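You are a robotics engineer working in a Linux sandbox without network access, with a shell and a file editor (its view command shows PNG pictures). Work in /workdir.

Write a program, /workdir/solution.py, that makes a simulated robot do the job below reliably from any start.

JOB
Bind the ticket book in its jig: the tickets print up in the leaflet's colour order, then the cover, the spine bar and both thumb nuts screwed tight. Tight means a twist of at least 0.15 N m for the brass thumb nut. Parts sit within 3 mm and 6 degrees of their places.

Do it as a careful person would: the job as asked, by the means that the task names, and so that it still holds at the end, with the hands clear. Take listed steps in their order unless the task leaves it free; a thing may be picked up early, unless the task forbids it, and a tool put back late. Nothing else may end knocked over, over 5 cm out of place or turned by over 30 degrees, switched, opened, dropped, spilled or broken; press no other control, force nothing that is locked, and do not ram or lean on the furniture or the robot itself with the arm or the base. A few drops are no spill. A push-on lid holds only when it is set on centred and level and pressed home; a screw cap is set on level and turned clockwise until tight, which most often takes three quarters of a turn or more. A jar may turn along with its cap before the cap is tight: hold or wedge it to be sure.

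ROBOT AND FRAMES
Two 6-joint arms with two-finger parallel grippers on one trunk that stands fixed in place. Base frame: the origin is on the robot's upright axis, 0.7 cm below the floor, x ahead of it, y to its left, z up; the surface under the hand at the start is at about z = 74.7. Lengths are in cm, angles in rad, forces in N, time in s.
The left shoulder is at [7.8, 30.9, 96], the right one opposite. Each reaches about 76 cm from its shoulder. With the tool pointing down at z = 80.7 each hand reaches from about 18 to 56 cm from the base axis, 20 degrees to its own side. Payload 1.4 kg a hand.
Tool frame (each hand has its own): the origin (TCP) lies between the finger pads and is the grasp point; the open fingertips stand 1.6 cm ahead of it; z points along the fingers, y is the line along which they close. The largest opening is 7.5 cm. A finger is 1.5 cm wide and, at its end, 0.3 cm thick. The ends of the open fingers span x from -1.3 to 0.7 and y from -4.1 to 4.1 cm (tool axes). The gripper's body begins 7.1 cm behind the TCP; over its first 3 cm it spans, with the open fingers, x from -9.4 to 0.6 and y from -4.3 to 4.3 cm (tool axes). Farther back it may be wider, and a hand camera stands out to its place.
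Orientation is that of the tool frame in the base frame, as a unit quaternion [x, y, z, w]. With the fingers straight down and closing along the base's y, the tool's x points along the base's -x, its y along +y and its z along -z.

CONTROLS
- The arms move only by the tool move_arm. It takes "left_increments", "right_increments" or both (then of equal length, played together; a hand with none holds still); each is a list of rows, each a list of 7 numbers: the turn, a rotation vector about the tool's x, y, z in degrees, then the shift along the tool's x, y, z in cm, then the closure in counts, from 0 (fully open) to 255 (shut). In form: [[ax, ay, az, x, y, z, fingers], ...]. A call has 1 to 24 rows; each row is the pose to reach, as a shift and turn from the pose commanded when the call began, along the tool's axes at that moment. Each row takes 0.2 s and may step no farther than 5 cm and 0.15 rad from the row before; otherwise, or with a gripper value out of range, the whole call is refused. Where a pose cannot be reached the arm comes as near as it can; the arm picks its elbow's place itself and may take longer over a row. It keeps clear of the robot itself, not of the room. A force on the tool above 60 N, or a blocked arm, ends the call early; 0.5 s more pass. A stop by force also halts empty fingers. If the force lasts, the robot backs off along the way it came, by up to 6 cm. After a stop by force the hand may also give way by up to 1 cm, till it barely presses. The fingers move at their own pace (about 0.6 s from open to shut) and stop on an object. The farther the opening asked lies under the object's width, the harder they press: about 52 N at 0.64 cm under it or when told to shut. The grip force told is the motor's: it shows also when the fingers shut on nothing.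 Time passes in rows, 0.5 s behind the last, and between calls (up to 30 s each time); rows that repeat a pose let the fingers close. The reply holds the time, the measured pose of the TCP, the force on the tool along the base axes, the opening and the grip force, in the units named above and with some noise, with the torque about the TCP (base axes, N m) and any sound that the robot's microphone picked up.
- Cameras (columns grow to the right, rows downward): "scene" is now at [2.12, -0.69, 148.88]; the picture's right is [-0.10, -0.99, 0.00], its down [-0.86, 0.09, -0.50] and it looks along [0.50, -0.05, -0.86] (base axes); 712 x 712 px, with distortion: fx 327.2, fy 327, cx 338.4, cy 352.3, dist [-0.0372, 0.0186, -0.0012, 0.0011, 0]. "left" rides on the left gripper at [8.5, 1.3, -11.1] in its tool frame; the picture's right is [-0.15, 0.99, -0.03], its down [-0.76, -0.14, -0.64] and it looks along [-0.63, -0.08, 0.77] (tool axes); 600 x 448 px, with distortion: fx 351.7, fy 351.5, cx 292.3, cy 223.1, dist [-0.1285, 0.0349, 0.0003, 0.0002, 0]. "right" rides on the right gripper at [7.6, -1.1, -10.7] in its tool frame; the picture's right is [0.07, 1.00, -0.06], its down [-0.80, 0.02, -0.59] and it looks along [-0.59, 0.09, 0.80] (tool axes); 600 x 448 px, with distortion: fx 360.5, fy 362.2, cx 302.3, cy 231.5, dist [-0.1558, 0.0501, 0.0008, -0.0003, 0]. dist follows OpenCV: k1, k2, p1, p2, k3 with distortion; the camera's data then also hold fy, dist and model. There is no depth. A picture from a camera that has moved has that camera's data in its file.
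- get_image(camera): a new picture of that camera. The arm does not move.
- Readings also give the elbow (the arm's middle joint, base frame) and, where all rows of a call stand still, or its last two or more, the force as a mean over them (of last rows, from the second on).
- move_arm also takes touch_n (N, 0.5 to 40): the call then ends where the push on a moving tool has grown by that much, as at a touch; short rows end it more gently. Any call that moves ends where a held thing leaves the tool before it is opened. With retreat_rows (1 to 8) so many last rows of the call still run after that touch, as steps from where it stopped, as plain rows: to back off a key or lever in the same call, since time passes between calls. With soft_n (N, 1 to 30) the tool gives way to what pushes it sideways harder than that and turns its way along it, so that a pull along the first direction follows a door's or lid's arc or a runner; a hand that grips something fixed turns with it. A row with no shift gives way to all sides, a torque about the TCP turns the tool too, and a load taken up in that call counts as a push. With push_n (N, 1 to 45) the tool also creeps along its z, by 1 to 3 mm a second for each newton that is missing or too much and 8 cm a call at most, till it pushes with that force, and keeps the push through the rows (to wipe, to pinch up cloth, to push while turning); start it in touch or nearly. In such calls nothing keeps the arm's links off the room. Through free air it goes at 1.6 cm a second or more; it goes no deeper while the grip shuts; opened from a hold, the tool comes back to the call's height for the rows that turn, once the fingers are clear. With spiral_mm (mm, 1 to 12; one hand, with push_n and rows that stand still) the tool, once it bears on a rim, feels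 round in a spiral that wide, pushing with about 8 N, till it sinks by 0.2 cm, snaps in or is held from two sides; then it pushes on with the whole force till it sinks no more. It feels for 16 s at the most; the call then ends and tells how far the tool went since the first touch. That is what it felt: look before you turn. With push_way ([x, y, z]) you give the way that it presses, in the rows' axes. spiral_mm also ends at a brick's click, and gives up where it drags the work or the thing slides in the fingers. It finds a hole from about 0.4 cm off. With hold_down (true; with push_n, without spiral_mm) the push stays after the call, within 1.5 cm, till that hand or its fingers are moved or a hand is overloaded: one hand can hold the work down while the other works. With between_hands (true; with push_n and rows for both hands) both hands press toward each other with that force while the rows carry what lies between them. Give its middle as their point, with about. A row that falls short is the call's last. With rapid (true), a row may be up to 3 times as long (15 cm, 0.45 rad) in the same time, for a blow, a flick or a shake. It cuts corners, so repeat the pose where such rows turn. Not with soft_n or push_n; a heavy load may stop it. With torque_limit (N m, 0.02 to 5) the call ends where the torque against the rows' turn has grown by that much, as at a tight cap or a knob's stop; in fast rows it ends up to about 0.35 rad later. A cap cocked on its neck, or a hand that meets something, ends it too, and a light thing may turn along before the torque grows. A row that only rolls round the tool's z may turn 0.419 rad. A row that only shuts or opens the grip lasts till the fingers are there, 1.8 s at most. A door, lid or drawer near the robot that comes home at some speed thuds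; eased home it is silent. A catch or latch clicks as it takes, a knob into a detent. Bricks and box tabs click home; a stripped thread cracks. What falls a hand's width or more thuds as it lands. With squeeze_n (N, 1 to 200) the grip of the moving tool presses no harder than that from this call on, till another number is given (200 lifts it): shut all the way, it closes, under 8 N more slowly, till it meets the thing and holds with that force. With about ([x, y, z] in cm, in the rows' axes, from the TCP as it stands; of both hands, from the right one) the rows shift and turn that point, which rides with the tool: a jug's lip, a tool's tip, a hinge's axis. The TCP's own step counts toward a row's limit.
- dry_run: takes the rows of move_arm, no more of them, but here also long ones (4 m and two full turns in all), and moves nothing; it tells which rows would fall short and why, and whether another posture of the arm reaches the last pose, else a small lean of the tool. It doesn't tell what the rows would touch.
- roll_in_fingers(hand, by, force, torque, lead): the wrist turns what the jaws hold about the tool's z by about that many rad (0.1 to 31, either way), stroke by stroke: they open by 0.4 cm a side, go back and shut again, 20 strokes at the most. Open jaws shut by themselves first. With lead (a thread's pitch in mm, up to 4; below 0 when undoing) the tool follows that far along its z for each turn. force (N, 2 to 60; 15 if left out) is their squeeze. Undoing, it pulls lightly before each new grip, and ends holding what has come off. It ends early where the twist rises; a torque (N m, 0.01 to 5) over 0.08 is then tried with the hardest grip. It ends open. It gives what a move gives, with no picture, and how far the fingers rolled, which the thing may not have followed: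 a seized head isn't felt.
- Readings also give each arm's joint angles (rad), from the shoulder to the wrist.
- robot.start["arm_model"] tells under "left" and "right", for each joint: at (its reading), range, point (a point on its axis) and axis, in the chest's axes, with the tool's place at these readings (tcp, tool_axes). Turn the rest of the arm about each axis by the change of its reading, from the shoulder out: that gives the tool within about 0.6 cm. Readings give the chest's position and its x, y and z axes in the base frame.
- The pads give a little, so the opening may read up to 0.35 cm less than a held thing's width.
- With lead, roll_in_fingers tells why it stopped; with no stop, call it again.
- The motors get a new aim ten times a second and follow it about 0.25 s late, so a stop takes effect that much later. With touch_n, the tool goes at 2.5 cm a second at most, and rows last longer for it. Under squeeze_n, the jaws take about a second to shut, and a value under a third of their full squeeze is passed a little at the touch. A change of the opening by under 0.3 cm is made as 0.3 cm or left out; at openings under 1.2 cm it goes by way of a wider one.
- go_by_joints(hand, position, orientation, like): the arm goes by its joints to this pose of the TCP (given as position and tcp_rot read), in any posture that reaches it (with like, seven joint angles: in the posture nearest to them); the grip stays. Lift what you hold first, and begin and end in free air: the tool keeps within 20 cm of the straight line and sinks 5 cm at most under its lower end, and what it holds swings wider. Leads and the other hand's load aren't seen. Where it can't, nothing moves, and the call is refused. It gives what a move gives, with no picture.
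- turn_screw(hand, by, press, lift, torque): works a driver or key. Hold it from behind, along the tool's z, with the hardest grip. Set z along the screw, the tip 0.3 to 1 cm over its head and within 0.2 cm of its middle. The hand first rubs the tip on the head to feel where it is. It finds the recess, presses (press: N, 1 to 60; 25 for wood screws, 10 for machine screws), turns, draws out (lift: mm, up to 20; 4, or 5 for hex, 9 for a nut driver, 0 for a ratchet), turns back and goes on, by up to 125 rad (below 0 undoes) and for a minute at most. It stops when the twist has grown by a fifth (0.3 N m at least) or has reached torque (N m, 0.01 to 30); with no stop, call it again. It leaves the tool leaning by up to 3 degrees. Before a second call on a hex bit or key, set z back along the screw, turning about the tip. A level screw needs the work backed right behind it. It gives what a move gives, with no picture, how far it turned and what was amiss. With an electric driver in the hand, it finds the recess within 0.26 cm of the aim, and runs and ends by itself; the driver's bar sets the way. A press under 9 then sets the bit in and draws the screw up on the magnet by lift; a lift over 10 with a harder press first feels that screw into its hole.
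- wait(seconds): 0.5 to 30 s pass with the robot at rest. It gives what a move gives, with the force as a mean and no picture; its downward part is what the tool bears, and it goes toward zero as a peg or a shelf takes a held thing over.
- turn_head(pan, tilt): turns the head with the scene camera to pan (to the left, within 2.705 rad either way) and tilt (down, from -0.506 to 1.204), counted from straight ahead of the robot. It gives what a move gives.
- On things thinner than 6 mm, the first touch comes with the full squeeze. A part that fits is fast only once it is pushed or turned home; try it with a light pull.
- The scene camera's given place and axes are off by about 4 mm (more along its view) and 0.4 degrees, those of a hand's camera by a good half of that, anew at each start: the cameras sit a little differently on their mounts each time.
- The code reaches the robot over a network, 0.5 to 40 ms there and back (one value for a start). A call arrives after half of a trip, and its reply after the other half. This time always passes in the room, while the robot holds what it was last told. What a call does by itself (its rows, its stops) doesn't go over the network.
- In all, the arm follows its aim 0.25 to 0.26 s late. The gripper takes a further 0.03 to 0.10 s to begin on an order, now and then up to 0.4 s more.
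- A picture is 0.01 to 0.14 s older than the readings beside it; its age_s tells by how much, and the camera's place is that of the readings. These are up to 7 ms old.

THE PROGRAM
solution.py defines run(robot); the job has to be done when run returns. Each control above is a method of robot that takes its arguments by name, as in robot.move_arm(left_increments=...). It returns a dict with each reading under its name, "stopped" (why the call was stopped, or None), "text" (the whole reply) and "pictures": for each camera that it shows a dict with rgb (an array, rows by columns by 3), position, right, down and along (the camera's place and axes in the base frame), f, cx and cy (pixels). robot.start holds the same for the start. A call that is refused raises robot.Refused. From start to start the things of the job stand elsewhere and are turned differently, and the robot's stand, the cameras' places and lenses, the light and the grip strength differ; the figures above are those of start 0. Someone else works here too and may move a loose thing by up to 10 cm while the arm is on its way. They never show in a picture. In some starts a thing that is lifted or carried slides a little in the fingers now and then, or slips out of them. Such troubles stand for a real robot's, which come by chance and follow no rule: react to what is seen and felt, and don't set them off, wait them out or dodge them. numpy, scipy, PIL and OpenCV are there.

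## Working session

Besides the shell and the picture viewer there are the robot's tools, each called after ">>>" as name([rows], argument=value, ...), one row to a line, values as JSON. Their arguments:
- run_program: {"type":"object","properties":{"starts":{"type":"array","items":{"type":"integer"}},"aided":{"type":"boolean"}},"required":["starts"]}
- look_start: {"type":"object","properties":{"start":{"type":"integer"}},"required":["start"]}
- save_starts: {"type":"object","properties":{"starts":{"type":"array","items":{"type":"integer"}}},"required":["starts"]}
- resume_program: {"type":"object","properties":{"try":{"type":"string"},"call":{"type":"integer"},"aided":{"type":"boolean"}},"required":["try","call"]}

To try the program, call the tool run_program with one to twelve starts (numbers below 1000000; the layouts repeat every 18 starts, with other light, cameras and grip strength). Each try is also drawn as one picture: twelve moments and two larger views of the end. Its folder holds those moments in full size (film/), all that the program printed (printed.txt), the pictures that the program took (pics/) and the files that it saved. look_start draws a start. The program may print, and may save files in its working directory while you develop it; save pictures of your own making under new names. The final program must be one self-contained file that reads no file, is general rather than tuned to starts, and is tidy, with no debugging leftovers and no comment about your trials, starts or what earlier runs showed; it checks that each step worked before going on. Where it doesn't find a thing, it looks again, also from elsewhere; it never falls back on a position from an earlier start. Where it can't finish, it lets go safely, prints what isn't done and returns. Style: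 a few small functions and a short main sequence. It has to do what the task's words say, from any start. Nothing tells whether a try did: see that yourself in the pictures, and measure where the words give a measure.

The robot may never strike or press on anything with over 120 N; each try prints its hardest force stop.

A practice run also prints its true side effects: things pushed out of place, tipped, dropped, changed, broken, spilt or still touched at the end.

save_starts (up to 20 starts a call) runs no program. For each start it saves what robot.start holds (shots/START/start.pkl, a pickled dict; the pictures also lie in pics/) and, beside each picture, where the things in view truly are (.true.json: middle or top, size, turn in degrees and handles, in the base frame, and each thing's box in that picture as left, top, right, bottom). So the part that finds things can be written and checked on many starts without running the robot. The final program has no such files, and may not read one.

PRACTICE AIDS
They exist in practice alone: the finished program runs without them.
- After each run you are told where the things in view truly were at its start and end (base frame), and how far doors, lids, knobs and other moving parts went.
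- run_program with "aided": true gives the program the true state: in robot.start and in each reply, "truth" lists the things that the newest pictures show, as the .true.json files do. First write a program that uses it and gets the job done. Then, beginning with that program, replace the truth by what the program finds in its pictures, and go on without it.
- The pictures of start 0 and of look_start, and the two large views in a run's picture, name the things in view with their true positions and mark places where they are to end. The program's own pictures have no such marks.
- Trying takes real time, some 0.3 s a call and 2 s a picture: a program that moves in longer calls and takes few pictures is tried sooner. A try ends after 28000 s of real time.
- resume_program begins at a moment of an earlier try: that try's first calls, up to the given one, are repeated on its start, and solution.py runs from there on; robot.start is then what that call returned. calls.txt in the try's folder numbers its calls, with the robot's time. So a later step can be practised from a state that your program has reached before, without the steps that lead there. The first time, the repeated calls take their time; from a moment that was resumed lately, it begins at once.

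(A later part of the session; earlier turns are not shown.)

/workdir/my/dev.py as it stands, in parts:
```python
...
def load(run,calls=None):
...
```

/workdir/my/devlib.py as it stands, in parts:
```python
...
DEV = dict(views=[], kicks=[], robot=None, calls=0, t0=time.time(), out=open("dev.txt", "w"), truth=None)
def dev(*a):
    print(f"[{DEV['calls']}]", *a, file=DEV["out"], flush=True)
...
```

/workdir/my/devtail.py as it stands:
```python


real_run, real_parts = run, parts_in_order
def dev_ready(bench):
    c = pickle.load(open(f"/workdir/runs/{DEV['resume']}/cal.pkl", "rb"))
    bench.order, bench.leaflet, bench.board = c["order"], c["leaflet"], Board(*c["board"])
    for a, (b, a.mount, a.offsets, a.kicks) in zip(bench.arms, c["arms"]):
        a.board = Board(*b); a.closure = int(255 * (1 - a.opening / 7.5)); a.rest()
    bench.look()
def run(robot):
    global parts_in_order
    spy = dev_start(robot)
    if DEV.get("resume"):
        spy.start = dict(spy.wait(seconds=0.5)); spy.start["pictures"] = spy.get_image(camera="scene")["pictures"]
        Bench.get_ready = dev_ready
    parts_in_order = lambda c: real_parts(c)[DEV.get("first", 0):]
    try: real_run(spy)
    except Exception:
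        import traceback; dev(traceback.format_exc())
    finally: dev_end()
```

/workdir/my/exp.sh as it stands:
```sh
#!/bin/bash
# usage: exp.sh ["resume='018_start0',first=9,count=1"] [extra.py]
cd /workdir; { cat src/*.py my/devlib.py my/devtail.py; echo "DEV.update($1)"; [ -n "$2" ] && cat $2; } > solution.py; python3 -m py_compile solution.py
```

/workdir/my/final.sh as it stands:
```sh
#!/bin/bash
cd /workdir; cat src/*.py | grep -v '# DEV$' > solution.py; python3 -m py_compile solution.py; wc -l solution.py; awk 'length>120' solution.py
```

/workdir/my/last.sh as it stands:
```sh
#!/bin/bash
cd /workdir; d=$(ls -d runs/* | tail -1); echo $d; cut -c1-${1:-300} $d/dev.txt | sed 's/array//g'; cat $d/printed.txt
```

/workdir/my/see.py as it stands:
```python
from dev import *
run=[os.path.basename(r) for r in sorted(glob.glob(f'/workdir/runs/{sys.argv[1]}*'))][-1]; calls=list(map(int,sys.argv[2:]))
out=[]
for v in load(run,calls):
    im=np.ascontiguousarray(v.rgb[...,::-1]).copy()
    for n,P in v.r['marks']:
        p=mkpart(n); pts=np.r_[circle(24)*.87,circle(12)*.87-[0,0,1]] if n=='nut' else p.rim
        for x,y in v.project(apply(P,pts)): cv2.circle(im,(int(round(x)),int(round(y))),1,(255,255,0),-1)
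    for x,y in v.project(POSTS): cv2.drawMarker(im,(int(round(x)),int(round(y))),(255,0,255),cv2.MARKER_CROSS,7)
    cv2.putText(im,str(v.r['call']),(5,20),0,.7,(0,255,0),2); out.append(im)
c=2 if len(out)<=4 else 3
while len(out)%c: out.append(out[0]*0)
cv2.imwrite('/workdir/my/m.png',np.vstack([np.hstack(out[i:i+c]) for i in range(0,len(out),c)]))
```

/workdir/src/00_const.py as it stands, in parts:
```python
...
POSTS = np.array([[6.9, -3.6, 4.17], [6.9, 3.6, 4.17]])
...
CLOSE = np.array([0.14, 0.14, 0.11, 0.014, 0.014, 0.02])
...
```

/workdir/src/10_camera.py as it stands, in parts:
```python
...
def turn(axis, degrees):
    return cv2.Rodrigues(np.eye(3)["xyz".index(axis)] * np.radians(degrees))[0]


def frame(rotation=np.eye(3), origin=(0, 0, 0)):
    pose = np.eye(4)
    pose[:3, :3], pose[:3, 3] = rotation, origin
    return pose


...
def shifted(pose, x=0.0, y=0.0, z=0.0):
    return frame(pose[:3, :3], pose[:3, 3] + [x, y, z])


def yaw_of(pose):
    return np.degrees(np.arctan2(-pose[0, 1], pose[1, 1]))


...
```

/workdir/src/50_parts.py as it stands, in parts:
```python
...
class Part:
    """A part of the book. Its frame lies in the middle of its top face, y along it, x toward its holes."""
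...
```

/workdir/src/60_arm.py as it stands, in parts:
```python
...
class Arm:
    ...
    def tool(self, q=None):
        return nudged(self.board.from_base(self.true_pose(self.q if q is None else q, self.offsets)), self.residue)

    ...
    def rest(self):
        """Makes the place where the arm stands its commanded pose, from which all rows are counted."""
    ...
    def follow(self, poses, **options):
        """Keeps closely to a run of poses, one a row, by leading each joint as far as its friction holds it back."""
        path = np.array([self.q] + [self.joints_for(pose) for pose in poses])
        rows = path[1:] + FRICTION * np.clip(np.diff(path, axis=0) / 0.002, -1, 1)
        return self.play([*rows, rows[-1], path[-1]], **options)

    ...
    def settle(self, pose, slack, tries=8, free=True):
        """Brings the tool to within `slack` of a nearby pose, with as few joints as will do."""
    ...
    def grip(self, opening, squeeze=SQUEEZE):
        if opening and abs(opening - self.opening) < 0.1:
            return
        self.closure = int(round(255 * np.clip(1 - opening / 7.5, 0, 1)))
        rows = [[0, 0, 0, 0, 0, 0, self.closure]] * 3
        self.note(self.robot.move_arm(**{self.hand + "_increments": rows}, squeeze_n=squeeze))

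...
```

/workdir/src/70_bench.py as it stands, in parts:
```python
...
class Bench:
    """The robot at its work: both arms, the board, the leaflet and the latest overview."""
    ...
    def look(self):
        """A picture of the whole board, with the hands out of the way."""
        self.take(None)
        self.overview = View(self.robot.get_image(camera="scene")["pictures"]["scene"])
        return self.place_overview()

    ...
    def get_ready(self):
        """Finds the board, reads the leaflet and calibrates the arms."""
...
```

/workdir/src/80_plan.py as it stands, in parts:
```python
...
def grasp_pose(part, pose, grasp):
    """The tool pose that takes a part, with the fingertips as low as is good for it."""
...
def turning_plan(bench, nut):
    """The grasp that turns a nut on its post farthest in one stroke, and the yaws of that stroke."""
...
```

```bash
cd /workdir; my/last.sh 170
```

```text
runs/019_start0
[3] leaflet [55.67 -6.44 76.45 -0.05 36.18] 0.93 [0.85 0.8  0.02 0.3  0.16 0.84 0.68]
[35] calibrated [38.77 -8.05 75.84 -0.61] 0.921 [5, 5] rms 0.9 3.0
[35] == STEP 0 red t 23.3 42.8 real 41
[38]   sighted red 0.97 (-4.50 -31.50 0.70 yaw 160.0 tilt 0.0)
[38] plan red 0.2 right (90, 5, 0, 0, 0) from (-4.50 -31.45 1.00 yaw 160.8 tilt 0.0) to True
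[50]   gripped 4.76 [0.04 0.08 0.05 0.62 0.28 0.53]
[51]     held (-4.49 -31.42 1.04 yaw 160.9 tilt 0.1) 1.0 moved [ 0.02  0.01  0.05  0.16 -0.03  0.06] 4.76
[54]     aim [-0.84 -0.43  2.07  0.64  0.68 -1.37] [1.47 0.19 0.15]
[58]     aim [ 0.11  0.35  0.35  0.03 -0.48  0.47] [0.12 0.21 0.05]
[60]     aim [ 0.17  0.21  0.4  -0.33 -0.79  0.15] [0.1  0.06 0.02]
[62]     aim [ 0.12  0.18  0.41 -0.38 -0.7   0.15] [0.04 0.06 0.02]
[64]     aim [ 0.17  0.11  0.44 -0.59 -0.84  0.16] [0.04 0.02 0.02]
[66]     aim [ 0.16  0.1   0.44 -0.6  -0.81  0.16] [0.02 0.02 0.02]
[70]   landed? [0. 0. 0.] 0.25 [0.7, 0.8, 0.7]
[71]   lowered 1.95 (5.00 0.04 2.70 yaw 0.0 tilt 0.5) [-1.7, -0.8, 0.5]
[74]   seated? (5.04 -0.02 1.32 yaw -0.1 tilt 0.2) 0.93 home (5.00 0.00 1.30 yaw -0.0 tilt 0.0)
[74] == STEP 1 orange t 23.3 90.1 real 120
[78]   sighted orange 0.83 (7.50 30.75 0.70 yaw 170.0 tilt 0.0)
[78] plan orange 1.4 left (-90, -19, 0, 0, 0) from (7.33 30.68 1.00 yaw 175.5 tilt 0.0) to True
[90]   gripped 4.73 [-0.01  0.01  0.05 -0.06  0.17 -0.03]
[91]     held (7.32 30.65 1.03 yaw 175.3 tilt 0.1) 1.0 moved [-0.04 -0.07  0.05 -0.04 -0.1  -0.13] 4.73
[94]     aim [-0.07  0.95  2.58  0.85 -0.21  1.48] [1.36 0.69 0.12]
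[97]     aim [-0.17 -0.03  0.16  0.05  0.05 -0.46] [0.19 0.15 0.04]
[99]     aim [-0.01 -0.1   0.19 -0.1  -0.25 -0.1 ] [0.   0.08 0.01]
[101]     aim [ 0.05 -0.04  0.19  0.09 -0.41 -0.05] [0.   0.   0.01]
[103]     held (4.90 0.22 4.02 yaw 0.0 tilt 2.5) 0.73 moved [-0.02  0.13  0.04  0.39 -2.29  0.03] 4.73
[103]   landed? [0. 0. 0.] 0.21 [-2.5, 2.2, 0.3]
[104]   lowered 1.83 (4.97 0.16 2.67 yaw 0.1 tilt 0.8) [4.2, -4.1, -0.1]
[107]   seated? (4.93 -0.09 1.50 yaw 0.0 tilt 2.0) 0.77 home (5.00 0.00 1.50 yaw -0.0 tilt 0.0)
[107] == STEP 2 yellow t 131.2 94.1 real 184
[112]   sighted yellow 0.85 (7.00 15.75 0.70 yaw 170.0 tilt 0.0)
[112] plan yellow 1.5 left (-90, -19, 0, 0, 0) from (6.89 15.96 1.00 yaw 166.9 tilt 0.0) to True
[130]   gripped 4.73 [-0.05 -0.04 -0.02  0.56 -0.37  0.06]
[131]     held (6.87 15.93 1.03 yaw 166.8 tilt 0.1) 1.0 moved [-0.06 -0.05  0.02  0.05 -0.09 -0.08] 4.73
[134]     aim [ 0.32  0.73  2.78  0.57 -0.3   1.56] [0.95 0.79 0.12]
[137]     aim [-0.12  0.02  0.23  0.24  0.24 -0.41] [0.21 0.08 0.04]
[139]     aim [-0.05  0.07  0.23  0.38  0.14  0.05] [0.16 0.02 0.  ]
[141]     aim [ 0.03 -0.    0.25  0.23 -0.01  0.04] [0.05 0.02 0.  ]
[143]     aim [ 0.18 -0.16  0.28 -0.09 -0.36  0.03] [0.16 0.01 0.  ]
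[145]     aim [ 0.1  -0.07  0.27  0.08 -0.16  0.05] [0.04 0.02 0.  ]
[147]     aim [ 0.07 -0.05  0.26  0.14 -0.12  0.04] [0.01 0.02 0.  ]
[151]   landed? [0. 0. 0.] -0.09 [-6.2, 5.3, -0.7]
[152]     held (5.02 0.03 4.49 yaw 0.1 tilt 1.1) 0.86 moved [-0.    0.03  0.04 -0.33 -1.09  0.05] 4.73
[153]     aim [ 0.02  0.04  0.15 -0.03 -1.07  0.08] [0.05 0.04 0.01]
[155]     aim [ 0.14 -0.08  0.18 -0.29 -1.32  0.09] [0.11 0.04 0.01]
[157]     aim [ 0.08 -0.02  0.16 -0.16 -1.19  0.11] [0.03 0.05 0.01]
[159]     aim [ 0.07 -0.03  0.16 -0.22 -1.16  0.09] [0.03 0.03 0.01]
[163]   landed? [0. 0. 0.] 0.29 [-0.7, 1.0, 0.4]
[164]   lowered 1.83 (5.12 0.08 2.85 yaw 0.2 tilt 0.6) [-3.1, 2.4, 0.2]
[167]   seated? (5.02 0.06 1.74 yaw 0.1 tilt 0.6) 0.87 home (5.00 0.00 1.70 yaw -0.0 tilt 0.0)
[167] == STEP 3 green t 192.4 94.1 real 273
[172]   sighted green 0.85 (8.25 -16.00 0.70 yaw 10.0 tilt 0.0)
[172] plan green 0.2 right (90, 5, 0, 0, 0) from (8.12 -16.08 1.00 yaw 4.8 tilt 0.0) to True
[182]   gripped 4.76 [ 0.12 -0.11 -0.01  0.76 -0.11  0.03]
[183]     held (8.20 -16.10 1.04 yaw 4.7 tilt 0.1) 1.0 moved [ 0.11 -0.11  0.05 -0.06 -0.12 -0.09] 4.76
[185]     aim [ 0.08 -0.1   2.61 -0.29 -0.68  1.11] [0.89 0.11 0.12]
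[190]     aim [-0.13 -0.05  0.06 -0.21  0.54 -0.28] [0.13 0.04 0.03]
[192]     aim [-0.02  0.04  0.29 -0.1   0.42 -0.27] [0.07 0.03 0.03]
[194]     aim [ 0.01  0.    0.3  -0.2   0.36 -0.21] [0.08 0.01 0.02]
[196]     aim [ 0.01  0.01  0.3  -0.2   0.36 -0.21] [0.07 0.01 0.02]
[198]     aim [ 0.04  0.03  0.29 -0.15  0.29 -0.21] [0.04 0.01 0.02]
[200]     aim [ 0.09  0.06  0.29 -0.07  0.19 -0.21] [0.02 0.01 0.02]
[203]   landed? [0. 0. 0.] 0.38 [2.8, 2.2, 0.8]
[204]   lowered 1.71 (5.06 0.02 2.90 yaw -0.0 tilt 0.2) [2.8, 2.4, 0.9]
[207]   seated? (5.03 -0.10 1.99 yaw -0.0 tilt 1.4) 0.89 home (5.00 0.00 1.90 yaw -0.0 tilt 0.0)
[207] == STEP 4 blue t 196.4 234.7 real 350
[212]   sighted blue 0.93 (-4.75 30.75 0.70 yaw 170.0 tilt 0.0)
[212] plan blue 1.4 left (-90, -19, 0, 0, 0) from (-4.70 30.80 1.00 yaw -13.6 tilt 0.0) to True
[222]   gripped 4.73 [ 0.15  0.01  0.05  0.02 -0.02 -0.05]
[223]     held (-4.46 30.82 1.00 yaw -17.7 tilt 0.1) 1.0 moved [ 0.14 -0.06 -0.    0.09 -0.02 -0.28] 4.73
[225]     aim [-0.59 -0.28  2.15 -0.31 -0.04 -1.07] [0.94 0.63 0.08]
[228]     aim [ 0.13  0.12  0.17  0.25 -0.25 -0.23] [0.07 0.17 0.04]
[230]     aim [ 0.05  0.07  0.17  0.08  0.01 -0.06] [0.07 0.08 0.01]
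[232]     aim [ 0.05  0.01  0.18 -0.09  0.02 -0.08] [0.03 0.04 0.01]
[234]     aim [ 0.02 -0.04  0.18 -0.18  0.14 -0.13] [0.03 0.02 0.01]
[238]   landed? [0. 0. 0.] 0.18 [-1.3, 0.2, 1.1]
[239]     held (4.94 0.04 4.20 yaw -0.1 tilt 0.6) 1.0 moved [ 0.   -0.   -0.    0.04  0.19 -0.02] 4.73
[240]     aim [-0.06  0.04 -0.19  0.08  0.57 -0.13] [0.03 0.01 0.01]
[242]     aim [ 0.01 -0.02  0.24  0.05  0.56 -0.13] [0.06 0.01 0.01]
[244]     aim [ 0.03 -0.05  0.24  0.01  0.51 -0.14] [0.04 0.02 0.01]
[246]     aim [ 0.1  -0.12  0.26 -0.14  0.34 -0.13] [0.07 0.02 0.01]
[248]     aim [ 0.1  -0.11  0.26 -0.15  0.34 -0.13] [0.06 0.02 0.01]
[250]     aim [ 0.02 -0.04  0.24  0.02  0.49 -0.14] [0.04 0.02 0.01]
[252]     aim [ 0.11 -0.13  0.26 -0.19  0.32 -0.14] [0.08 0.02 0.01]
[254]     aim [ 0.1  -0.12  0.26 -0.12  0.36 -0.14] [0.06 0.02 0.01]
[256]     aim [ 0.05 -0.06  0.25 -0.05  0.45 -0.12] [0.01 0.02 0.01]
[260]   landed? [0. 0. 0.] 0.04 [-4.5, 3.8, -0.5]
[261]     held (4.90 0.10 4.36 yaw -0.1 tilt 0.5) 1.0 moved [-0.    0.02  0.02 -0.03 -0.25  0.04] 4.73
[262]     aim [-0.18  0.1  -0.03  0.22  0.47 -0.09] [0.21 0.05 0.01]
[264]     aim [-0.11  0.03  0.16  0.15  0.38 -0.1 ] [0.17 0.06 0.01]
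[266]     aim [ 0.03 -0.01  0.19  0.03  0.05 -0.04] [0.03 0.01 0.  ]
[269]   landed? [0.08 0.   0.  ] 0.6 [-5.5, 5.1, -0.6]
[270]   lowered 1.6 (5.03 -0.06 2.75 yaw -0.0 tilt 0.2) [-1.7, 2.2, -0.4]
[273]   seated? (5.09 0.03 2.11 yaw -0.1 tilt 0.1) 0.91 home (5.00 0.00 2.10 yaw -0.0 tilt 0.0)
[273] == STEP 5 purple t 291.0 238.7 real 460
[278]   sighted purple 0.97 (-4.00 16.25 0.70 yaw 170.0 tilt 0.0)
[278] plan purple 0.4 right (90, -5, 0, 0, 0) from (-4.09 16.40 1.00 yaw -11.4 tilt 0.0) to True
[289]   gripped 4.76 [-0.14  0.13  0.05  0.23 -0.18 -0.  ]
[290]     held (-4.23 16.41 1.02 yaw -11.6 tilt 0.2) 1.0 moved [-0.17  0.03  0.03 -0.16 -0.18 -0.05] 4.76
[292]     aim [ 0.17 -0.07  1.18 -0.72  0.59 -1.23] [0.19 0.18 0.13]
[297]     aim [-0.1   0.07  0.14 -0.18  0.39  0.33] [0.13 0.12 0.03]
[299]     aim [-0.06 -0.03  0.16 -0.43  0.26  0.04] [0.13 0.02 0.  ]
[301]     aim [ 0.07  0.06  0.16 -0.26 -0.02  0.05] [0.02 0.01 0.01]
[303]   landed? [0. 0. 0.] 0.58 [-0.5, -0.2, -0.2]
[304]   lowered 1.38 (4.95 -0.08 2.89 yaw 0.0 tilt 0.3) [-0.9, -0.3, 0.8]
[307]   seated? (4.93 -0.09 2.34 yaw 0.1 tilt 0.5) 0.84 home (5.00 0.00 2.30 yaw -0.0 tilt 0.0)
[307] == STEP 6 pink t 303.5 331.3 real 514
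[312]   sighted pink 0.95 (-4.50 -15.50 0.70 yaw -0.0 tilt 0.0)
[312] plan pink 0.2 right (90, 5, 0, 0, 0) from (-4.53 -15.52 1.00 yaw 3.3 tilt 0.0) to True
[322]   gripped 4.76 [-0.09  0.03 -0.09 -0.45  0.13  0.05]
[323]     held (-4.63 -15.56 1.04 yaw 3.4 tilt 0.3) 1.0 moved [-0.11 -0.07  0.03 -0.11 -0.24 -0.06] 4.76
[325]     aim [ 0.03 -0.18  2.14 -0.25 -0.47  0.46] [0.79 0.15 0.05]
[328]     aim [-0.    0.01  0.33 -0.27  0.22 -0.66] [0.05 0.01 0.07]
[330]     aim [ 0.09  0.06  0.32 -0.19  0.15 -0.19] [0.01 0.02 0.02]
[334]   landed? [0. 0. 0.] 0.25 [-3.2, -3.3, 0.5]
[335]   lowered 1.03 (5.00 -0.05 3.20 yaw 0.0 tilt 0.2) [2.5, 1.9, -0.4]
[338]   seated? (4.96 -0.09 2.49 yaw -0.1 tilt 0.3) 0.94 home (5.00 0.00 2.50 yaw -0.0 tilt 0.0)
[338] == STEP 7 cover t 303.5 366.7 real 566
[343]   sighted cover 0.63 (7.75 -31.25 0.70 yaw 160.0 tilt 0.0)
[343] plan cover 0.2 right (90, 5, 0, 0, 0) from (7.93 -31.24 1.05 yaw -25.4 tilt 0.0) to True
[353]   gripped 4.94 [-0.04  0.14  0.08 -0.17 -0.48  0.45]
[354]     held (7.85 -31.22 1.08 yaw -25.4 tilt 0.1) 0.96 moved [-0.08  0.06  0.03 -0.21  0.05  0.13] 4.94
[356]     aim [-0.5  -0.25  2.48 -0.51 -0.12  0.96] [1.41 0.15 0.11]
[360]     aim [ 0.02 -0.16  0.16 -0.06  0.17 -0.46] [0.08 0.15 0.05]
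[362]     aim [ 0.08  0.04  0.11  0.46  0.2  -0.03] [0.06 0.02 0.  ]
[364]     aim [ 0.07  0.03  0.1   0.46  0.22 -0.03] [0.04 0.02 0.  ]
[366]     aim [ 0.07  0.03  0.1   0.46  0.22 -0.02] [0.04 0.02 0.  ]
[368]     aim [ 0.07  0.03  0.1   0.46  0.23 -0.02] [0.04 0.02 0.  ]
[370]     aim [ 0.07  0.03  0.1   0.45  0.23 -0.02] [0.04 0.02 0.  ]
[372]     aim [ 0.03 -0.    0.1   0.37  0.32 -0.03] [0.01 0.02 0.  ]
[375]   landed? [0. 0. 0.] 0.37 [0.2, -0.6, 0.5]
[376]   lowered 1.05 (4.97 0.07 3.47 yaw 0.1 tilt 0.4) [0.6, 1.2, 0.0]
[379]   seated? (5.05 0.00 2.70 yaw -0.0 tilt 1.2) 0.85 home (5.00 0.00 2.75 yaw -0.0 tilt 0.0)
[379] == STEP 8 bar t 303.5 407.5 real 641
[384]   sighted bar 0.89 (-7.50 3.25 0.70 yaw 120.0 tilt 0.0)
[384] plan bar 0.1 right (90, 5, 0, 0, 0) from (-7.69 3.11 0.80 yaw -55.2 tilt 0.0) to True
[395]   gripped 1.22 [-0.09 -0.03 -0.03 -0.05 -0.   -0.06]
[396]     held (-7.71 3.14 0.80 yaw -55.3 tilt 0.1) 1.0 moved [-0.04  0.02  0.01  0.    0.   -0.09] 1.22
[398]     aim [-0.33  0.97  2.49  1.51 -0.08 -0.41] [0.46 0.94 0.04]
[403]     aim [ 0.28 -0.2   0.47  0.02  0.37 -1.23] [0.04 0.39 0.13]
[405]     aim [ 0.11  0.02  0.4   0.71  1.18 -0.18] [0.03 0.06 0.02]
[407]     aim [ 0.13  0.06  0.39  0.81  1.12 -0.18] [0.01 0.04 0.02]
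[409]     aim [ 0.09  0.11  0.37  0.98  1.24 -0.19] [0.02 0.03 0.02]
[411]   landed? [0. 0. 0.] 0.67 [-3.6, -2.1, 0.2]
[412]   lowered 1.39 (6.85 0.06 3.41 yaw 0.2 tilt 0.8) [2.7, 1.9, 1.3]
[415]   seated? (6.84 -0.06 3.55 yaw 0.1 tilt 0.0) 0.64 home (6.90 0.00 3.55 yaw -0.0 tilt 0.0)
[415] == STEP 9 nut t 303.5 448.2 real 711
[415] Traceback (most recent call last):
  File "solution.py", line 1533, in run
    try: real_run(spy)
         ~~~~~~~~^^^^^
  File "solution.py", line 1461, in run
    dev_step(bench, part)  # DEV
    ~~~~~~~~^^^^^^^^^^^^^
  File "solution.py", line 1516, in dev_step
    if len(DEV["steps"]) > DEV.get("count", 99): raise SystemError("dev stop")
                                                 ^^^^^^^^^^^^^^^^^^^^^^^^^^^^^
SystemError: dev stop

[415] real time 711 cpu 45
```

```bash
cd /workdir
my/exp.sh "resume='019_start0',first=9,count=1"; tail -3 runs/019_start0/calls.txt | cut -c1-200
```

```text
413 447.1 s move_arm
414 448.2 s move_arm
415 448.2 s get_image
```

>>> resume_program(try="019_start0", call=415)

```text
start 0: the program ran to its end; ended at 810 s after 184 calls; force stops 0; side effects: the hand isn't clear of tbook nut0; picture: runs/020_start0/film.png
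truly, at the start (base frame, cm): red gift ticket middle [34.9, -36.6, 76.4], turned 72.0 degrees; orange gift ticket middle [44.8, 21.0, 76.4], turned 87.0 degrees; yellow gift ticket middle [44.7, 7.4, 76.4], turned 78.0 degrees; green gift ticket middle [46.4, -22.2, 76.4], turned -84.0 degrees; blue gift ticket middle [33.7, 20.9, 76.4], turned -103.0 degrees; purple gift ticket middle [34.5, 7.6, 76.4], turned -100.0 degrees; pink gift ticket middle [34.6, -21.9, 76.4], turned -86.0 degrees; ticket book cover middle [46.4, -36.2, 76.4], turned -114.0 degrees; spine bar middle [31.4, -4.8, 76.0], turned 36.0 degrees; brass thumb nut middle [27.6, -29.9, 76.1], turned 155.0 degrees; brass thumb nut middle [25.7, 14.0, 76.1], turned 69.0 degrees; grey project board middle [38.6, -7.5, 75.8], turned -89.0 degrees; ticket book back middle [43.2, -7.4, 77.9], turned -89.0 degrees; pack of backing boards middle [51.1, 63.6, 75.5], turned -11.0 degrees; ticket book leaflet middle [67.4, -7.3, 87.9], turned -91.0 degrees
truly, at the end (base frame, cm): orange gift ticket middle [43.1, -7.4, 76.8], turned -89.0 degrees; yellow gift ticket middle [43.2, -7.4, 77.0], turned -89.0 degrees; blue gift ticket middle [43.2, -7.4, 77.4], turned -89.0 degrees; purple gift ticket middle [43.1, -7.4, 77.6], turned -89.0 degrees; pink gift ticket middle [43.2, -7.4, 77.7], turned -89.0 degrees; ticket book cover middle [43.2, -7.3, 77.9], turned -89.0 degrees; spine bar middle [45.0, -7.4, 78.4], turned 91.0 degrees; brass thumb nut middle [45.0, -10.7, 79.2], turned 160.0 degrees; brass thumb nut middle [25.7, 14.0, 76.1], turned 69.0 degrees; ticket book back middle [43.2, -7.4, 77.9], turned -89.0 degrees; grey project board middle [38.6, -7.5, 75.8], turned -89.0 degrees; ticket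 book leaflet middle [67.4, -7.3, 87.9], turned -91.0 degrees
```

```bash
cd /workdir; my/last.sh 200
```

```text
runs/020_start0
[6] == STEP 9 nut t 450.3 454.9 real 564
[10]   sighted nut 0.77 (-12.25 -24.00 0.70 yaw -0.0 tilt 0.0)
[12]   nut flat [-12.34 -24.07   1.09] 0.9 free (-12.31 -24.14 1.08 yaw -161.8 tilt 9.6) 0.9
[12] plan nut 0.0 right (90, 5, 0, 0, 0) from (-12.34 -24.07 1.00 yaw -100.0 tilt 0.0) to True
[15]   nut measured [-12.34 -24.06   1.  ] 0.9
[18]   nut measured [-12.33 -24.07   1.  ] 0.91
[21]   nut measured [-12.34 -24.06   1.  ] 0.91
[23]   gripped 1.51 [-0.03 -0.05  0.04 -0.03  0.79 -0.11]
[24]     held (-12.35 -24.08 1.00 yaw -100.1 tilt 0.1) 0.82 moved [ 0.   -0.02 -0.03  0.    0.    0.  ] 1.51
[26]     aim [-0.7   0.58  2.01  0.49  0.01 -0.73] [0.95 0.85 0.  ]
[31]     aim [ 0.14 -0.26  0.33  0.03 -0.1  -0.34] [0.12 0.3  0.  ]
[33]     aim [ 0.06 -0.01  0.32  0.72  0.15 -0.41] [0.07 0.04 0.  ]
[35]     aim [ 0.2   0.07  0.27  0.92 -0.14 -0.42] [0.1  0.04 0.  ]
[37]     aim [ 0.17  0.08  0.24  0.95 -0.09 -0.42] [0.09 0.01 0.  ]
[39]     aim [ 0.03  0.01  0.1   0.83  0.16 -0.42] [0. 0. 0.]
[43]   landed? [0. 0. 0.] 0.28 [3.1, 2.1, -0.2]
[44]   turned (6.88 -3.60 4.86 yaw -79.2 tilt 0.3) 1.51 [-1.2, -0.9, 1.0] [0.09, -0.04, 0.06]
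[53]   turned (6.78 -3.80 4.68 yaw -147.6 tilt 0.5) 1.48 [-2.1, -0.5, -0.2] [-0.06, -0.02, 0.04]
[61]   turned (6.87 -3.81 4.69 yaw -147.5 tilt 0.3) 1.59 [1.2, 0.4, 1.0] [0.01, -0.01, 0.04]
[69]   turned (6.75 -3.67 4.68 yaw -147.3 tilt 0.1) 1.51 [-1.1, 0.5, 1.2] [0.03, -0.02, 0.04]
[77]   turned (6.82 -3.66 4.70 yaw -147.6 tilt 0.3) 1.59 [2.1, 1.4, 1.2] [0.07, -0.01, 0.08]
[85]   turned (6.79 -3.70 4.69 yaw -147.6 tilt 0.3) 1.48 [1.2, 1.0, 1.1] [0.02, -0.03, 0.07]
[93]   turned (6.83 -3.78 4.68 yaw -147.5 tilt 0.4) 1.59 [2.9, 0.9, 0.9] [-0.04, -0.01, 0.04]
[102]   turned (6.87 -3.77 4.69 yaw -147.8 tilt 0.3) 1.51 [0.9, -0.9, -0.3] [0.01, -0.08, 0.02]
[110]   turned (6.82 -3.71 4.70 yaw -147.7 tilt 0.2) 1.59 [-2.8, -2.7, -0.9] [0.06, -0.01, 0.0]
[118]   turned (6.73 -3.67 4.69 yaw -147.5 tilt 0.2) 1.48 [-3.0, -0.9, 0.5] [0.06, -0.04, 0.07]
[126]   turned (6.83 -3.68 4.68 yaw -147.6 tilt 0.1) 1.59 [-1.5, -0.5, 0.0] [0.02, -0.01, -0.02]
[134]   turned (6.78 -3.78 4.69 yaw -147.3 tilt 0.3) 1.51 [0.6, 0.0, 2.0] [0.0, -0.07, 0.05]
[142]   turned (6.66 -3.59 4.66 yaw -147.0 tilt 0.2) 1.59 [1.5, 0.8, 1.1] [-0.06, -0.01, 0.07]
[150]   turned (6.69 -3.62 4.68 yaw -147.0 tilt 0.3) 1.56 [2.8, 1.4, 1.2] [-0.02, 0.03, 0.09]
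[158]   turned (6.57 -3.26 4.72 yaw -146.7 tilt 0.4) 1.56 [1.6, 1.6, 1.3] [-0.05, 0.0, 0.17]
[166]   turned (6.65 -3.62 4.72 yaw -146.7 tilt 0.5) 1.56 [2.0, -0.2, 0.5] [0.0, 0.0, 0.17]
[174]   turned (6.54 -3.46 4.74 yaw -146.3 tilt 0.4) 1.53 [0.2, -0.5, 1.3] [-0.03, -0.05, 0.15]
[181] stopped stopped in row 16 (right hand): the held thing left the tool; the commanded pose is now the measured one [-0.1, 1.1, 0.0] [0.0, -0.02, -0.04]
[182]   turned (8.43 -3.95 4.63 yaw -98.3 tilt 2.7) 0.0 [0.6, -0.1, -0.7] [-0.02, 0.06, -0.02]
[184] == STEP 10 nut t 450.3 810.2 real 2106
[184] Traceback (most recent call last):
  File "solution.py", line 1533, in run
    try: real_run(spy)
         ~~~~~~~~^^^^^
  File "solution.py", line 1461, in run
    dev_step(bench, part)  # DEV
    ~~~~~~~~^^^^^^^^^^^^^
  File "solution.py", line 1516, in dev_step
    if len(DEV["steps"]) > DEV.get("count", 99): raise SystemError("dev stop")
                                                 ^^^^^^^^^^^^^^^^^^^^^^^^^^^^^
SystemError: dev stop

[184] real time 2106 cpu 9
```

```bash
cd /workdir/runs; for d in 007* 008*; do echo $d; ls -l --time-style=full-iso $d/pics | sed -n '2p;$p' | cut -c30-; ls -l --time-style=full-iso $d/log.pkl $d/calls.txt| cut -c30-; done; nproc; ps aux | head -20; sed -n '460,480p' 020_start0/calls.txt
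```

```text
007_start0
75 1970-01-01 00:00:00.000000000 +0000 000_left.json
22 1970-01-01 00:00:00.000000000 +0000 000_scene.png
7 1970-01-01 00:00:00.000000000 +0000 007_start0/calls.txt
0 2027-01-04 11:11:54.379982371 +0000 007_start0/log.pkl
007_start2
75 1970-01-01 00:00:00.000000000 +0000 000_left.json
01 1970-01-01 00:00:00.000000000 +0000 000_scene.png
5 1970-01-01 00:00:00.000000000 +0000 007_start2/calls.txt
0 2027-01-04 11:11:50.341598443 +0000 007_start2/log.pkl
008_start0
75 1970-01-01 00:00:00.000000000 +0000 000_left.json
74 1970-01-01 00:00:00.000000000 +0000 118_left.png
1828 1970-01-01 00:00:00.000000000 +0000 008_start0/calls.txt
1966 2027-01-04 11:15:50.045523577 +0000 008_start0/log.pkl
008_start2
75 1970-01-01 00:00:00.000000000 +0000 000_left.json
01 1970-01-01 00:00:00.000000000 +0000 107_left.png
1646 1970-01-01 00:00:00.000000000 +0000 008_start2/calls.txt
9088 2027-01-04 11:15:32.153522822 +0000 008_start2/log.pkl
008_start7
75 1970-01-01 00:00:00.000000000 +0000 000_left.json
56 1970-01-01 00:00:00.000000000 +0000 114_left.png
1784 1970-01-01 00:00:00.000000000 +0000 008_start7/calls.txt
8783 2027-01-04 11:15:42.249523248 +0000 008_start7/log.pkl
2
USER       PID %CPU %MEM    VSZ   RSS TTY      STAT START   TIME COMMAND
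root         1  0.3  0.3  65212 13092 ?        S<Ll 10:45   0:30 /process_api --firecracker-init --addr 0.0.0.0:2024 --max-ws-buffer-size 32768 --block-local-connections --log-vsock-port 5002 --control-vsock-port 5001 --listen-vsock-port 2024 --tcp-readiness-only --auth-required
root         2  0.0  0.0      0     0 ?        S    10:45   0:00 [kthreadd]
root         3  0.0  0.0      0     0 ?        S    10:45   0:00 [pool_workqueue_release]
root         4  0.0  0.0      0     0 ?        I<   10:45   0:00 [kworker/R-rcu_gp]
root         5  0.0  0.0      0     0 ?        I<   10:45   0:00 [kworker/R-sync_wq]
root         6  0.0  0.0      0     0 ?        I<   10:45   0:00 [kworker/R-kvfree_rcu_reclaim]
root         7  0.0  0.0      0     0 ?        I<   10:45   0:00 [kworker/R-slub_flushwq]
root         8  0.0  0.0      0     0 ?        I<   10:45   0:00 [kworker/R-netns]
root        10  0.0  0.0      0     0 ?        I<   10:45   0:00 [kworker/0:0H-kblockd]
root        13  0.0  0.0      0     0 ?        I<   10:45   0:00 [kworker/R-mm_percpu_wq]
root        14  0.0  0.0      0     0 ?        S    10:45   0:00 [ksoftirqd/0]
root        15  0.0  0.0      0     0 ?        I    10:45   0:01 [rcu_preempt]
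root        16  0.0  0.0      0     0 ?        S    10:45   0:00 [rcu_exp_par_gp_kthread_worker/0]
root        17  0.0  0.0      0     0 ?        S    10:45   0:00 [rcu_exp_gp_kthread_worker]
root        18  0.0  0.0      0     0 ?        S    10:45   0:00 [migration/0]
root        19  0.0  0.0      0     0 ?        I<   10:45   0:00 [kworker/R-vmap_drain]
root        20  0.0  0.0      0     0 ?        I<   10:45   0:00 [kworker/R-vmap_drain_helpers]
root        21  0.0  0.0      0     0 ?        S    10:45   0:00 [cpuhp/0]
root        22  0.0  0.0      0     0 ?        S    10:45   0:00 [cpuhp/1]
460 493.3 s move_arm
461 494.4 s move_arm
462 495.9 s move_arm
463 499.8 s move_arm
464 499.9 s get_image
465 501.0 s move_arm
466 503.5 s move_arm
467 508.9 s move_arm
468 509.6 s move_arm
469 511.0 s move_arm
470 516.4 s move_arm
471 517.5 s move_arm
472 517.5 s get_image
473 518.7 s move_arm
474 521.2 s move_arm
475 526.6 s move_arm
476 527.3 s move_arm
477 528.7 s move_arm
478 534.0 s move_arm
479 535.2 s move_arm
480 535.2 s get_image
```

```bash
cd /workdir/my; python3 see.py 020 24 39 43 48 137 177; python3 - <<'EOF'
import pickle
print([v['call'] for v in pickle.load(open('/workdir/runs/020_start0/log.pkl','rb'))['views']])
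EOF
```

```text
[10, 12, 15, 18, 21, 24, 26, 31, 33, 35, 37, 39, 43, 49, 57, 65, 73, 81, 89, 97, 106, 114, 122, 130, 138, 146, 154, 162, 170, 178]
```

```bash
cd /workdir/my; python3 see.py 020 24 39 43 49 138 178
```

```text
(no output)
```

View /workdir/my/m.png

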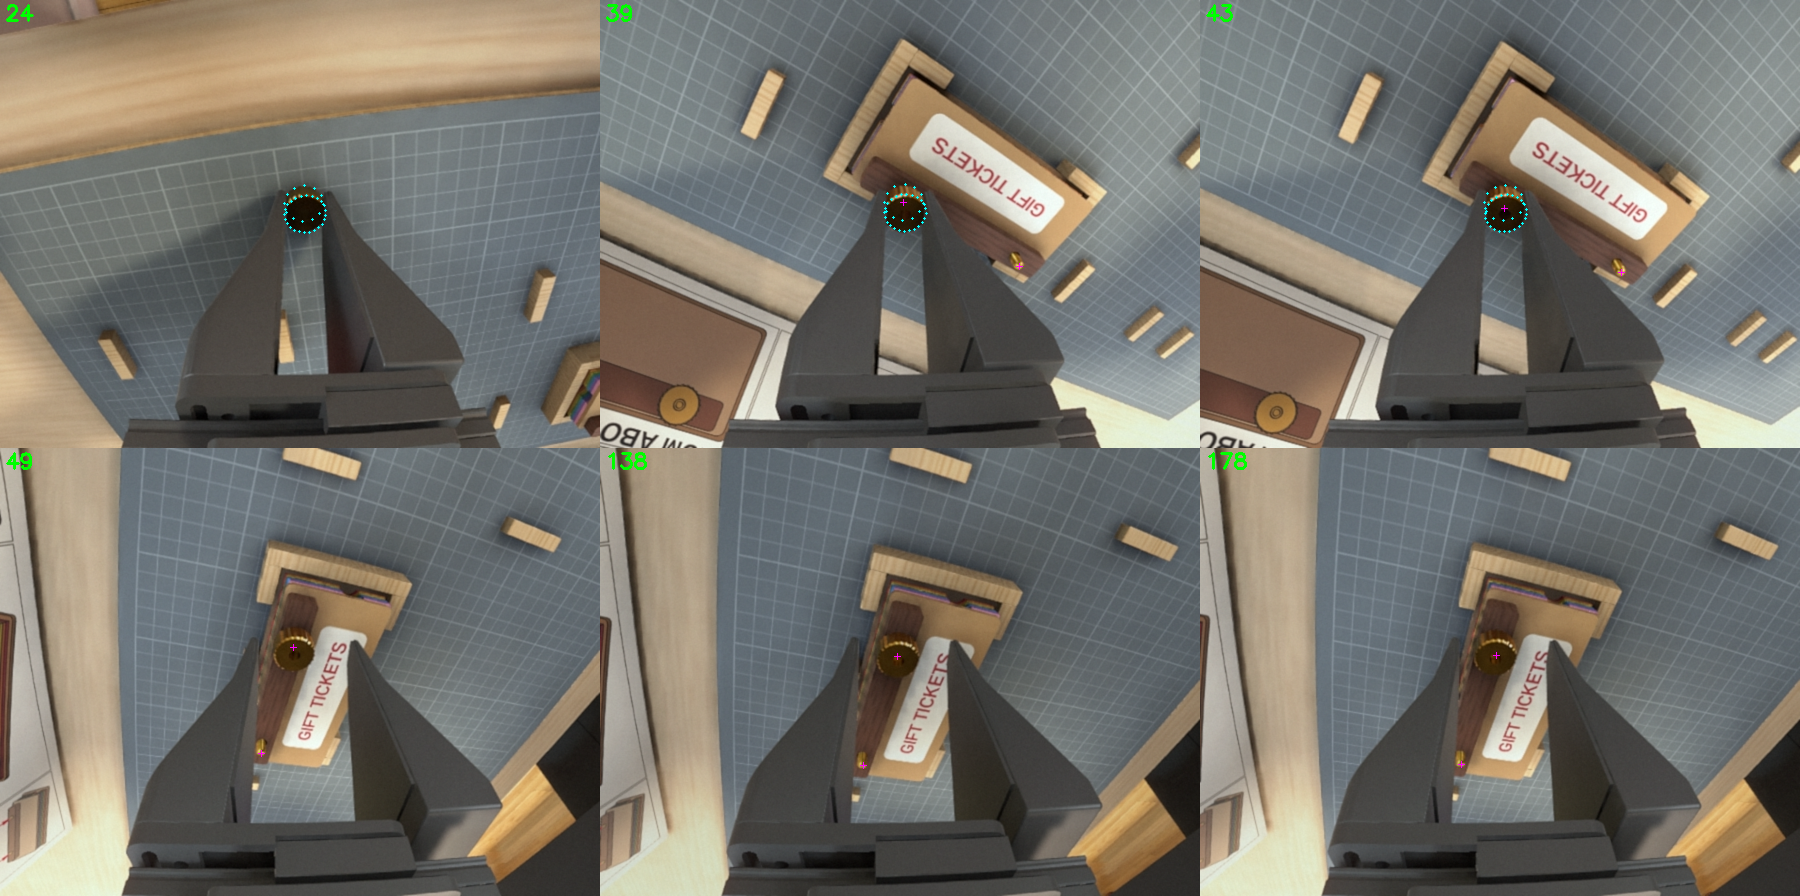

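```bash
cd /workdir; cat > my/e6.py <<'EOF'
def real_run(robot):
    bench = Bench(robot); bench.get_ready(); nut = Part("nut", POSTS[:1], 3.55)
    grasp, yaws = turning_plan(bench, nut); arm = grasp.arm; top = nut.home[:3, 3] + [0, 0, 0.2]
    tools = [grasp_pose(nut, frame(turn("z", yaw), top), grasp) for yaw in yaws]
    def tell(w):
        r = arm.reply; arm.look()
        dev(w, round(yaw_of(arm.tool()), 1), arm.opening, r["right_gripper_force"], r["right_contact_force"], r["right_torque"],
            [{k: v for k, v in x.items() if k in ("centre", "yaw", "tilt")} for x in DEV["truth"] if ("nut" in x["name"] and x["centre"][2] > 78) or "book back" in x["name"]])
    for k in range(3):
        arm.look(); arm.settle(tools[0], CLOSE); arm.grip(0, 60); tell("grip")
        if k == 0: dev([x for x in DEV["truth"] if "nut" in x["name"]]); dev(arm.reply["text"])
        for i in range(1, 22, 2):
            arm.follow(tools[i:i + 2], torque_limit=3); tell(f"step {i}")
            if "crack" in arm.reply["text"] or "sound" in arm.reply["text"].lower(): dev(arm.reply["text"])
            if arm.opening < 1: return
            if arm.reply["right_torque"][2] > .25: DEV["hi"] = DEV.get("hi", 0) + 1
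            if DEV.get("hi", 0) > 5: break
        arm.rest(); tell("rest"); arm.grip(3.6); tell("open")
        if DEV.get("hi", 0) > 5: break
        arm.follow([shifted(tool, z=0.7) for tool in tools[::-1]])
EOF
my/exp.sh "resume='019_start0'" my/e6.py
```

```text
(no output)
```

>>> resume_program(try="020_start0", call=545, aided=true)

```text
start 0: the program ran to its end; ended at 700 s after 13 calls; force stops 0; side effects: tbook back tipped; tbook back was pushed out of place; tbook purple is still touched; tbook pink is still touched; tbook cover is still touched; picture: runs/021_start0/film.png
truly, at the start (base frame, cm): red gift ticket middle [34.9, -36.6, 76.4], turned 72.0 degrees; orange gift ticket middle [44.8, 21.0, 76.4], turned 87.0 degrees; yellow gift ticket middle [44.7, 7.4, 76.4], turned 78.0 degrees; green gift ticket middle [46.4, -22.2, 76.4], turned -84.0 degrees; blue gift ticket middle [33.7, 20.9, 76.4], turned -103.0 degrees; purple gift ticket middle [34.5, 7.6, 76.4], turned -100.0 degrees; pink gift ticket middle [34.6, -21.9, 76.4], turned -86.0 degrees; ticket book cover middle [46.4, -36.2, 76.4], turned -114.0 degrees; spine bar middle [31.4, -4.8, 76.0], turned 36.0 degrees; brass thumb nut middle [27.6, -29.9, 76.1], turned 155.0 degrees; brass thumb nut middle [25.7, 14.0, 76.1], turned 69.0 degrees; grey project board middle [38.6, -7.5, 75.8], turned -89.0 degrees; ticket book back middle [43.2, -7.4, 77.9], turned -89.0 degrees; pack of backing boards middle [51.1, 63.6, 75.5], turned -11.0 degrees; ticket book leaflet middle [67.4, -7.3, 87.9], turned -91.0 degrees
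truly, at the end (base frame, cm): red gift ticket middle [44.3, -7.3, 78.7], turned -88.0 degrees; orange gift ticket middle [44.5, -7.3, 78.8], turned -88.0 degrees; yellow gift ticket middle [44.6, -7.3, 78.9], turned -88.0 degrees; green gift ticket middle [44.8, -7.3, 79.0], turned -88.0 degrees; blue gift ticket middle [44.9, -7.3, 79.2], turned -88.0 degrees; purple gift ticket middle [45.1, -7.3, 79.2], turned -88.0 degrees; pink gift ticket middle [45.4, -7.3, 79.2], turned -88.0 degrees; ticket book cover middle [45.5, -7.3, 79.3], turned -88.0 degrees; spine bar middle [46.7, -7.2, 78.0], turned 91.0 degrees; brass thumb nut middle [47.6, -10.6, 78.4], turned 28.0 degrees; brass thumb nut middle [25.7, 14.0, 76.1], turned 69.0 degrees; ticket book back middle [45.4, -7.3, 79.3], turned -88.0 degrees; grey project board middle [38.6, -7.5, 75.8], turned -89.0 degrees; ticket book leaflet middle [67.4, -7.3, 87.9], turned -91.0 degrees
```

```bash
cd /workdir; my/last.sh 700
```

```text
runs/021_start0
[0] true board [38.6  -7.5  75.62  1.    0.93] 0.925
[11] grip 99.4 0.7 51.7 [-1.5, 0.8, 5.0] [0.27, -0.02, -0.52] [{'centre': [46.5, -10.6, 79.1], 'yaw': 19.0, 'tilt': 30}, {'centre': [44.0, -7.5, 78.8], 'yaw': -86.0, 'tilt': 30}]
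[11] [{'name': 'brass thumb nut', 'centre': [46.5, -10.6, 79.1], 'size': [1.7, 1.7, 0.9], 'yaw': 19.0, 'tilt': 30, 'foot_top_z': [78.1, 80.0]}, {'name': 'brass thumb nut', 'centre': [25.7, 14.0, 76.1], 'size': [1.7, 1.7, 0.9], 'yaw': 69.0, 'tilt': 0, 'foot_top_z': [75.6, 76.5]}]
[11] time: 697.7
left_position: [23.49, 31.01, 95.79]
left_tcp_rot: [0.003, 1.0, -0.01, -0.012]
left_contact_force: [0.3, 0.0, -0.1]
left_mean force: [-0.01, -0.11, 0.0]
left_torque: [-0.03, -0.05, -0.02]
left_grip_width: 7.49
left_gripper_force: 0.0
left_joint angles: [-0.059, -0.175, 0.0, 2.077, 1.264, 1.553, -0.065]
left_elbow: [3.4, 29.78, 121.99]
right_position: [43.18, -10.5, 81.76]
right_tcp_rot: [0.789, -0.613, 0.024, 0.013]
right_contact_force: [-1.5, 0.8, 5.0]
right_mean force: [-1.21, 0.16, 4.34]
right_torque: [0.27, -0.02, -0.52]
right_grip_width: 0.7
right_gripper_force: 51.7
right_joint angles: [0.602, 0.759, 0.0, 1.445, 0.948, 1.625, -1.218]
right_elbow: [22.6, -18.61, 115.19]
right joints allow a turn about the tool's z of: [3.491, -0.698]
chest position: [-0.02, -0.01, 96.01]
chest axes: [[1.0, 0.0, 0.0001], [0.0, 1.0, 0.0], [-0.0001, 0.0, 1.0]]
head pan, tilt: [-0.101, 1.042]
[13] step 1 90.0 0.21 51.9 [-3.1, -1.8, 7.7] [-0.03, 0.11, 0.13] [{'centre': [47.6, -10.6, 78.4], 'yaw': 28.0, 'tilt': 63}, {'centre': [45.4, -7.3, 79.3], 'yaw': -88.0, 'tilt': 63}]
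[13] real time 912 cpu 2
```

```bash
cd /workdir/my; python3 see.py 021; tail -16 ../runs/021_start0/calls.txt; python3 - <<'EOF'
import pickle,numpy as np
np.set_printoptions(precision=2,suppress=True,linewidth=200)
L=pickle.load(open('/workdir/runs/021_start0/log.pkl','rb'))
for v in L['views']: print(v['call'],v['tool'][:3,3],v['placed'],v['opening'],[(x['centre'],x['tilt']) for x in v['truth'] if 'book back' in x['name']])
for k in L['kicks']: print(k[1]*1000,k[2]*1000,k[3]*1000)
EOF
```

```text
543 679.1 s move_arm
544 680.3 s move_arm
545 680.3 s get_image
546 681.4 s wait
547 681.4 s get_image
548 682.4 s go_by_joints
549 683.2 s go_by_joints
550 687.2 s move_arm
551 687.2 s get_image
552 687.4 s get_image
553 690.8 s move_arm
554 691.8 s move_arm
555 697.7 s move_arm
556 697.7 s get_image
557 699.5 s move_arm
558 699.5 s get_image
7 [-13.64 -37.81  21.74] True 3.59 [([43.2, -7.4, 77.9], 0)]
11 [ 4.34 -4.61  6.12] True 0.7 [([44.0, -7.5, 78.8], 30)]
13 [ 6.45 -4.3   7.87] True 0.21 [([45.4, -7.3, 79.3], 63)]
[1056.08  810.02 -501.95 -287.47    9.59  709.11] [1080.19  853.96 -540.04 -318.24   35.91  745.13] [1055.98  807.54 -493.67 -292.83   10.19  696.23]
[ 0.    0.    0.   -3.86 -2.58 14.3 ] [  0.     0.     0.   -23.32 -28.49  49.69] [ 1.08  0.09 -0.09  2.11 -3.26 15.42]
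```

View /workdir/my/m.png

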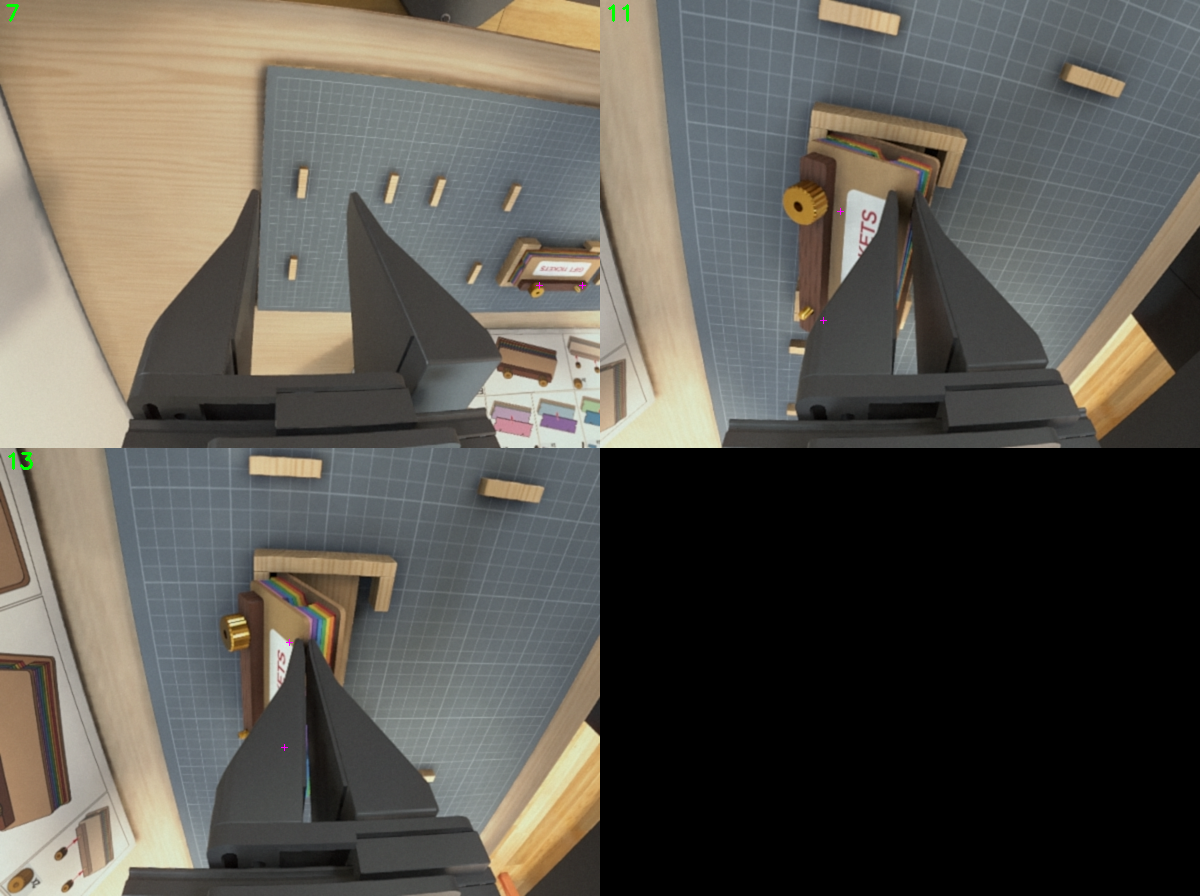

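```bash
cd /workdir; sed -i 's/^    for k in range(3):/    arm.travel(shifted(tools[0], z=2))\n    for k in range(3):/' my/e6.py; my/exp.sh "resume='019_start0'" my/e6.py
```

```text
(no output)
```

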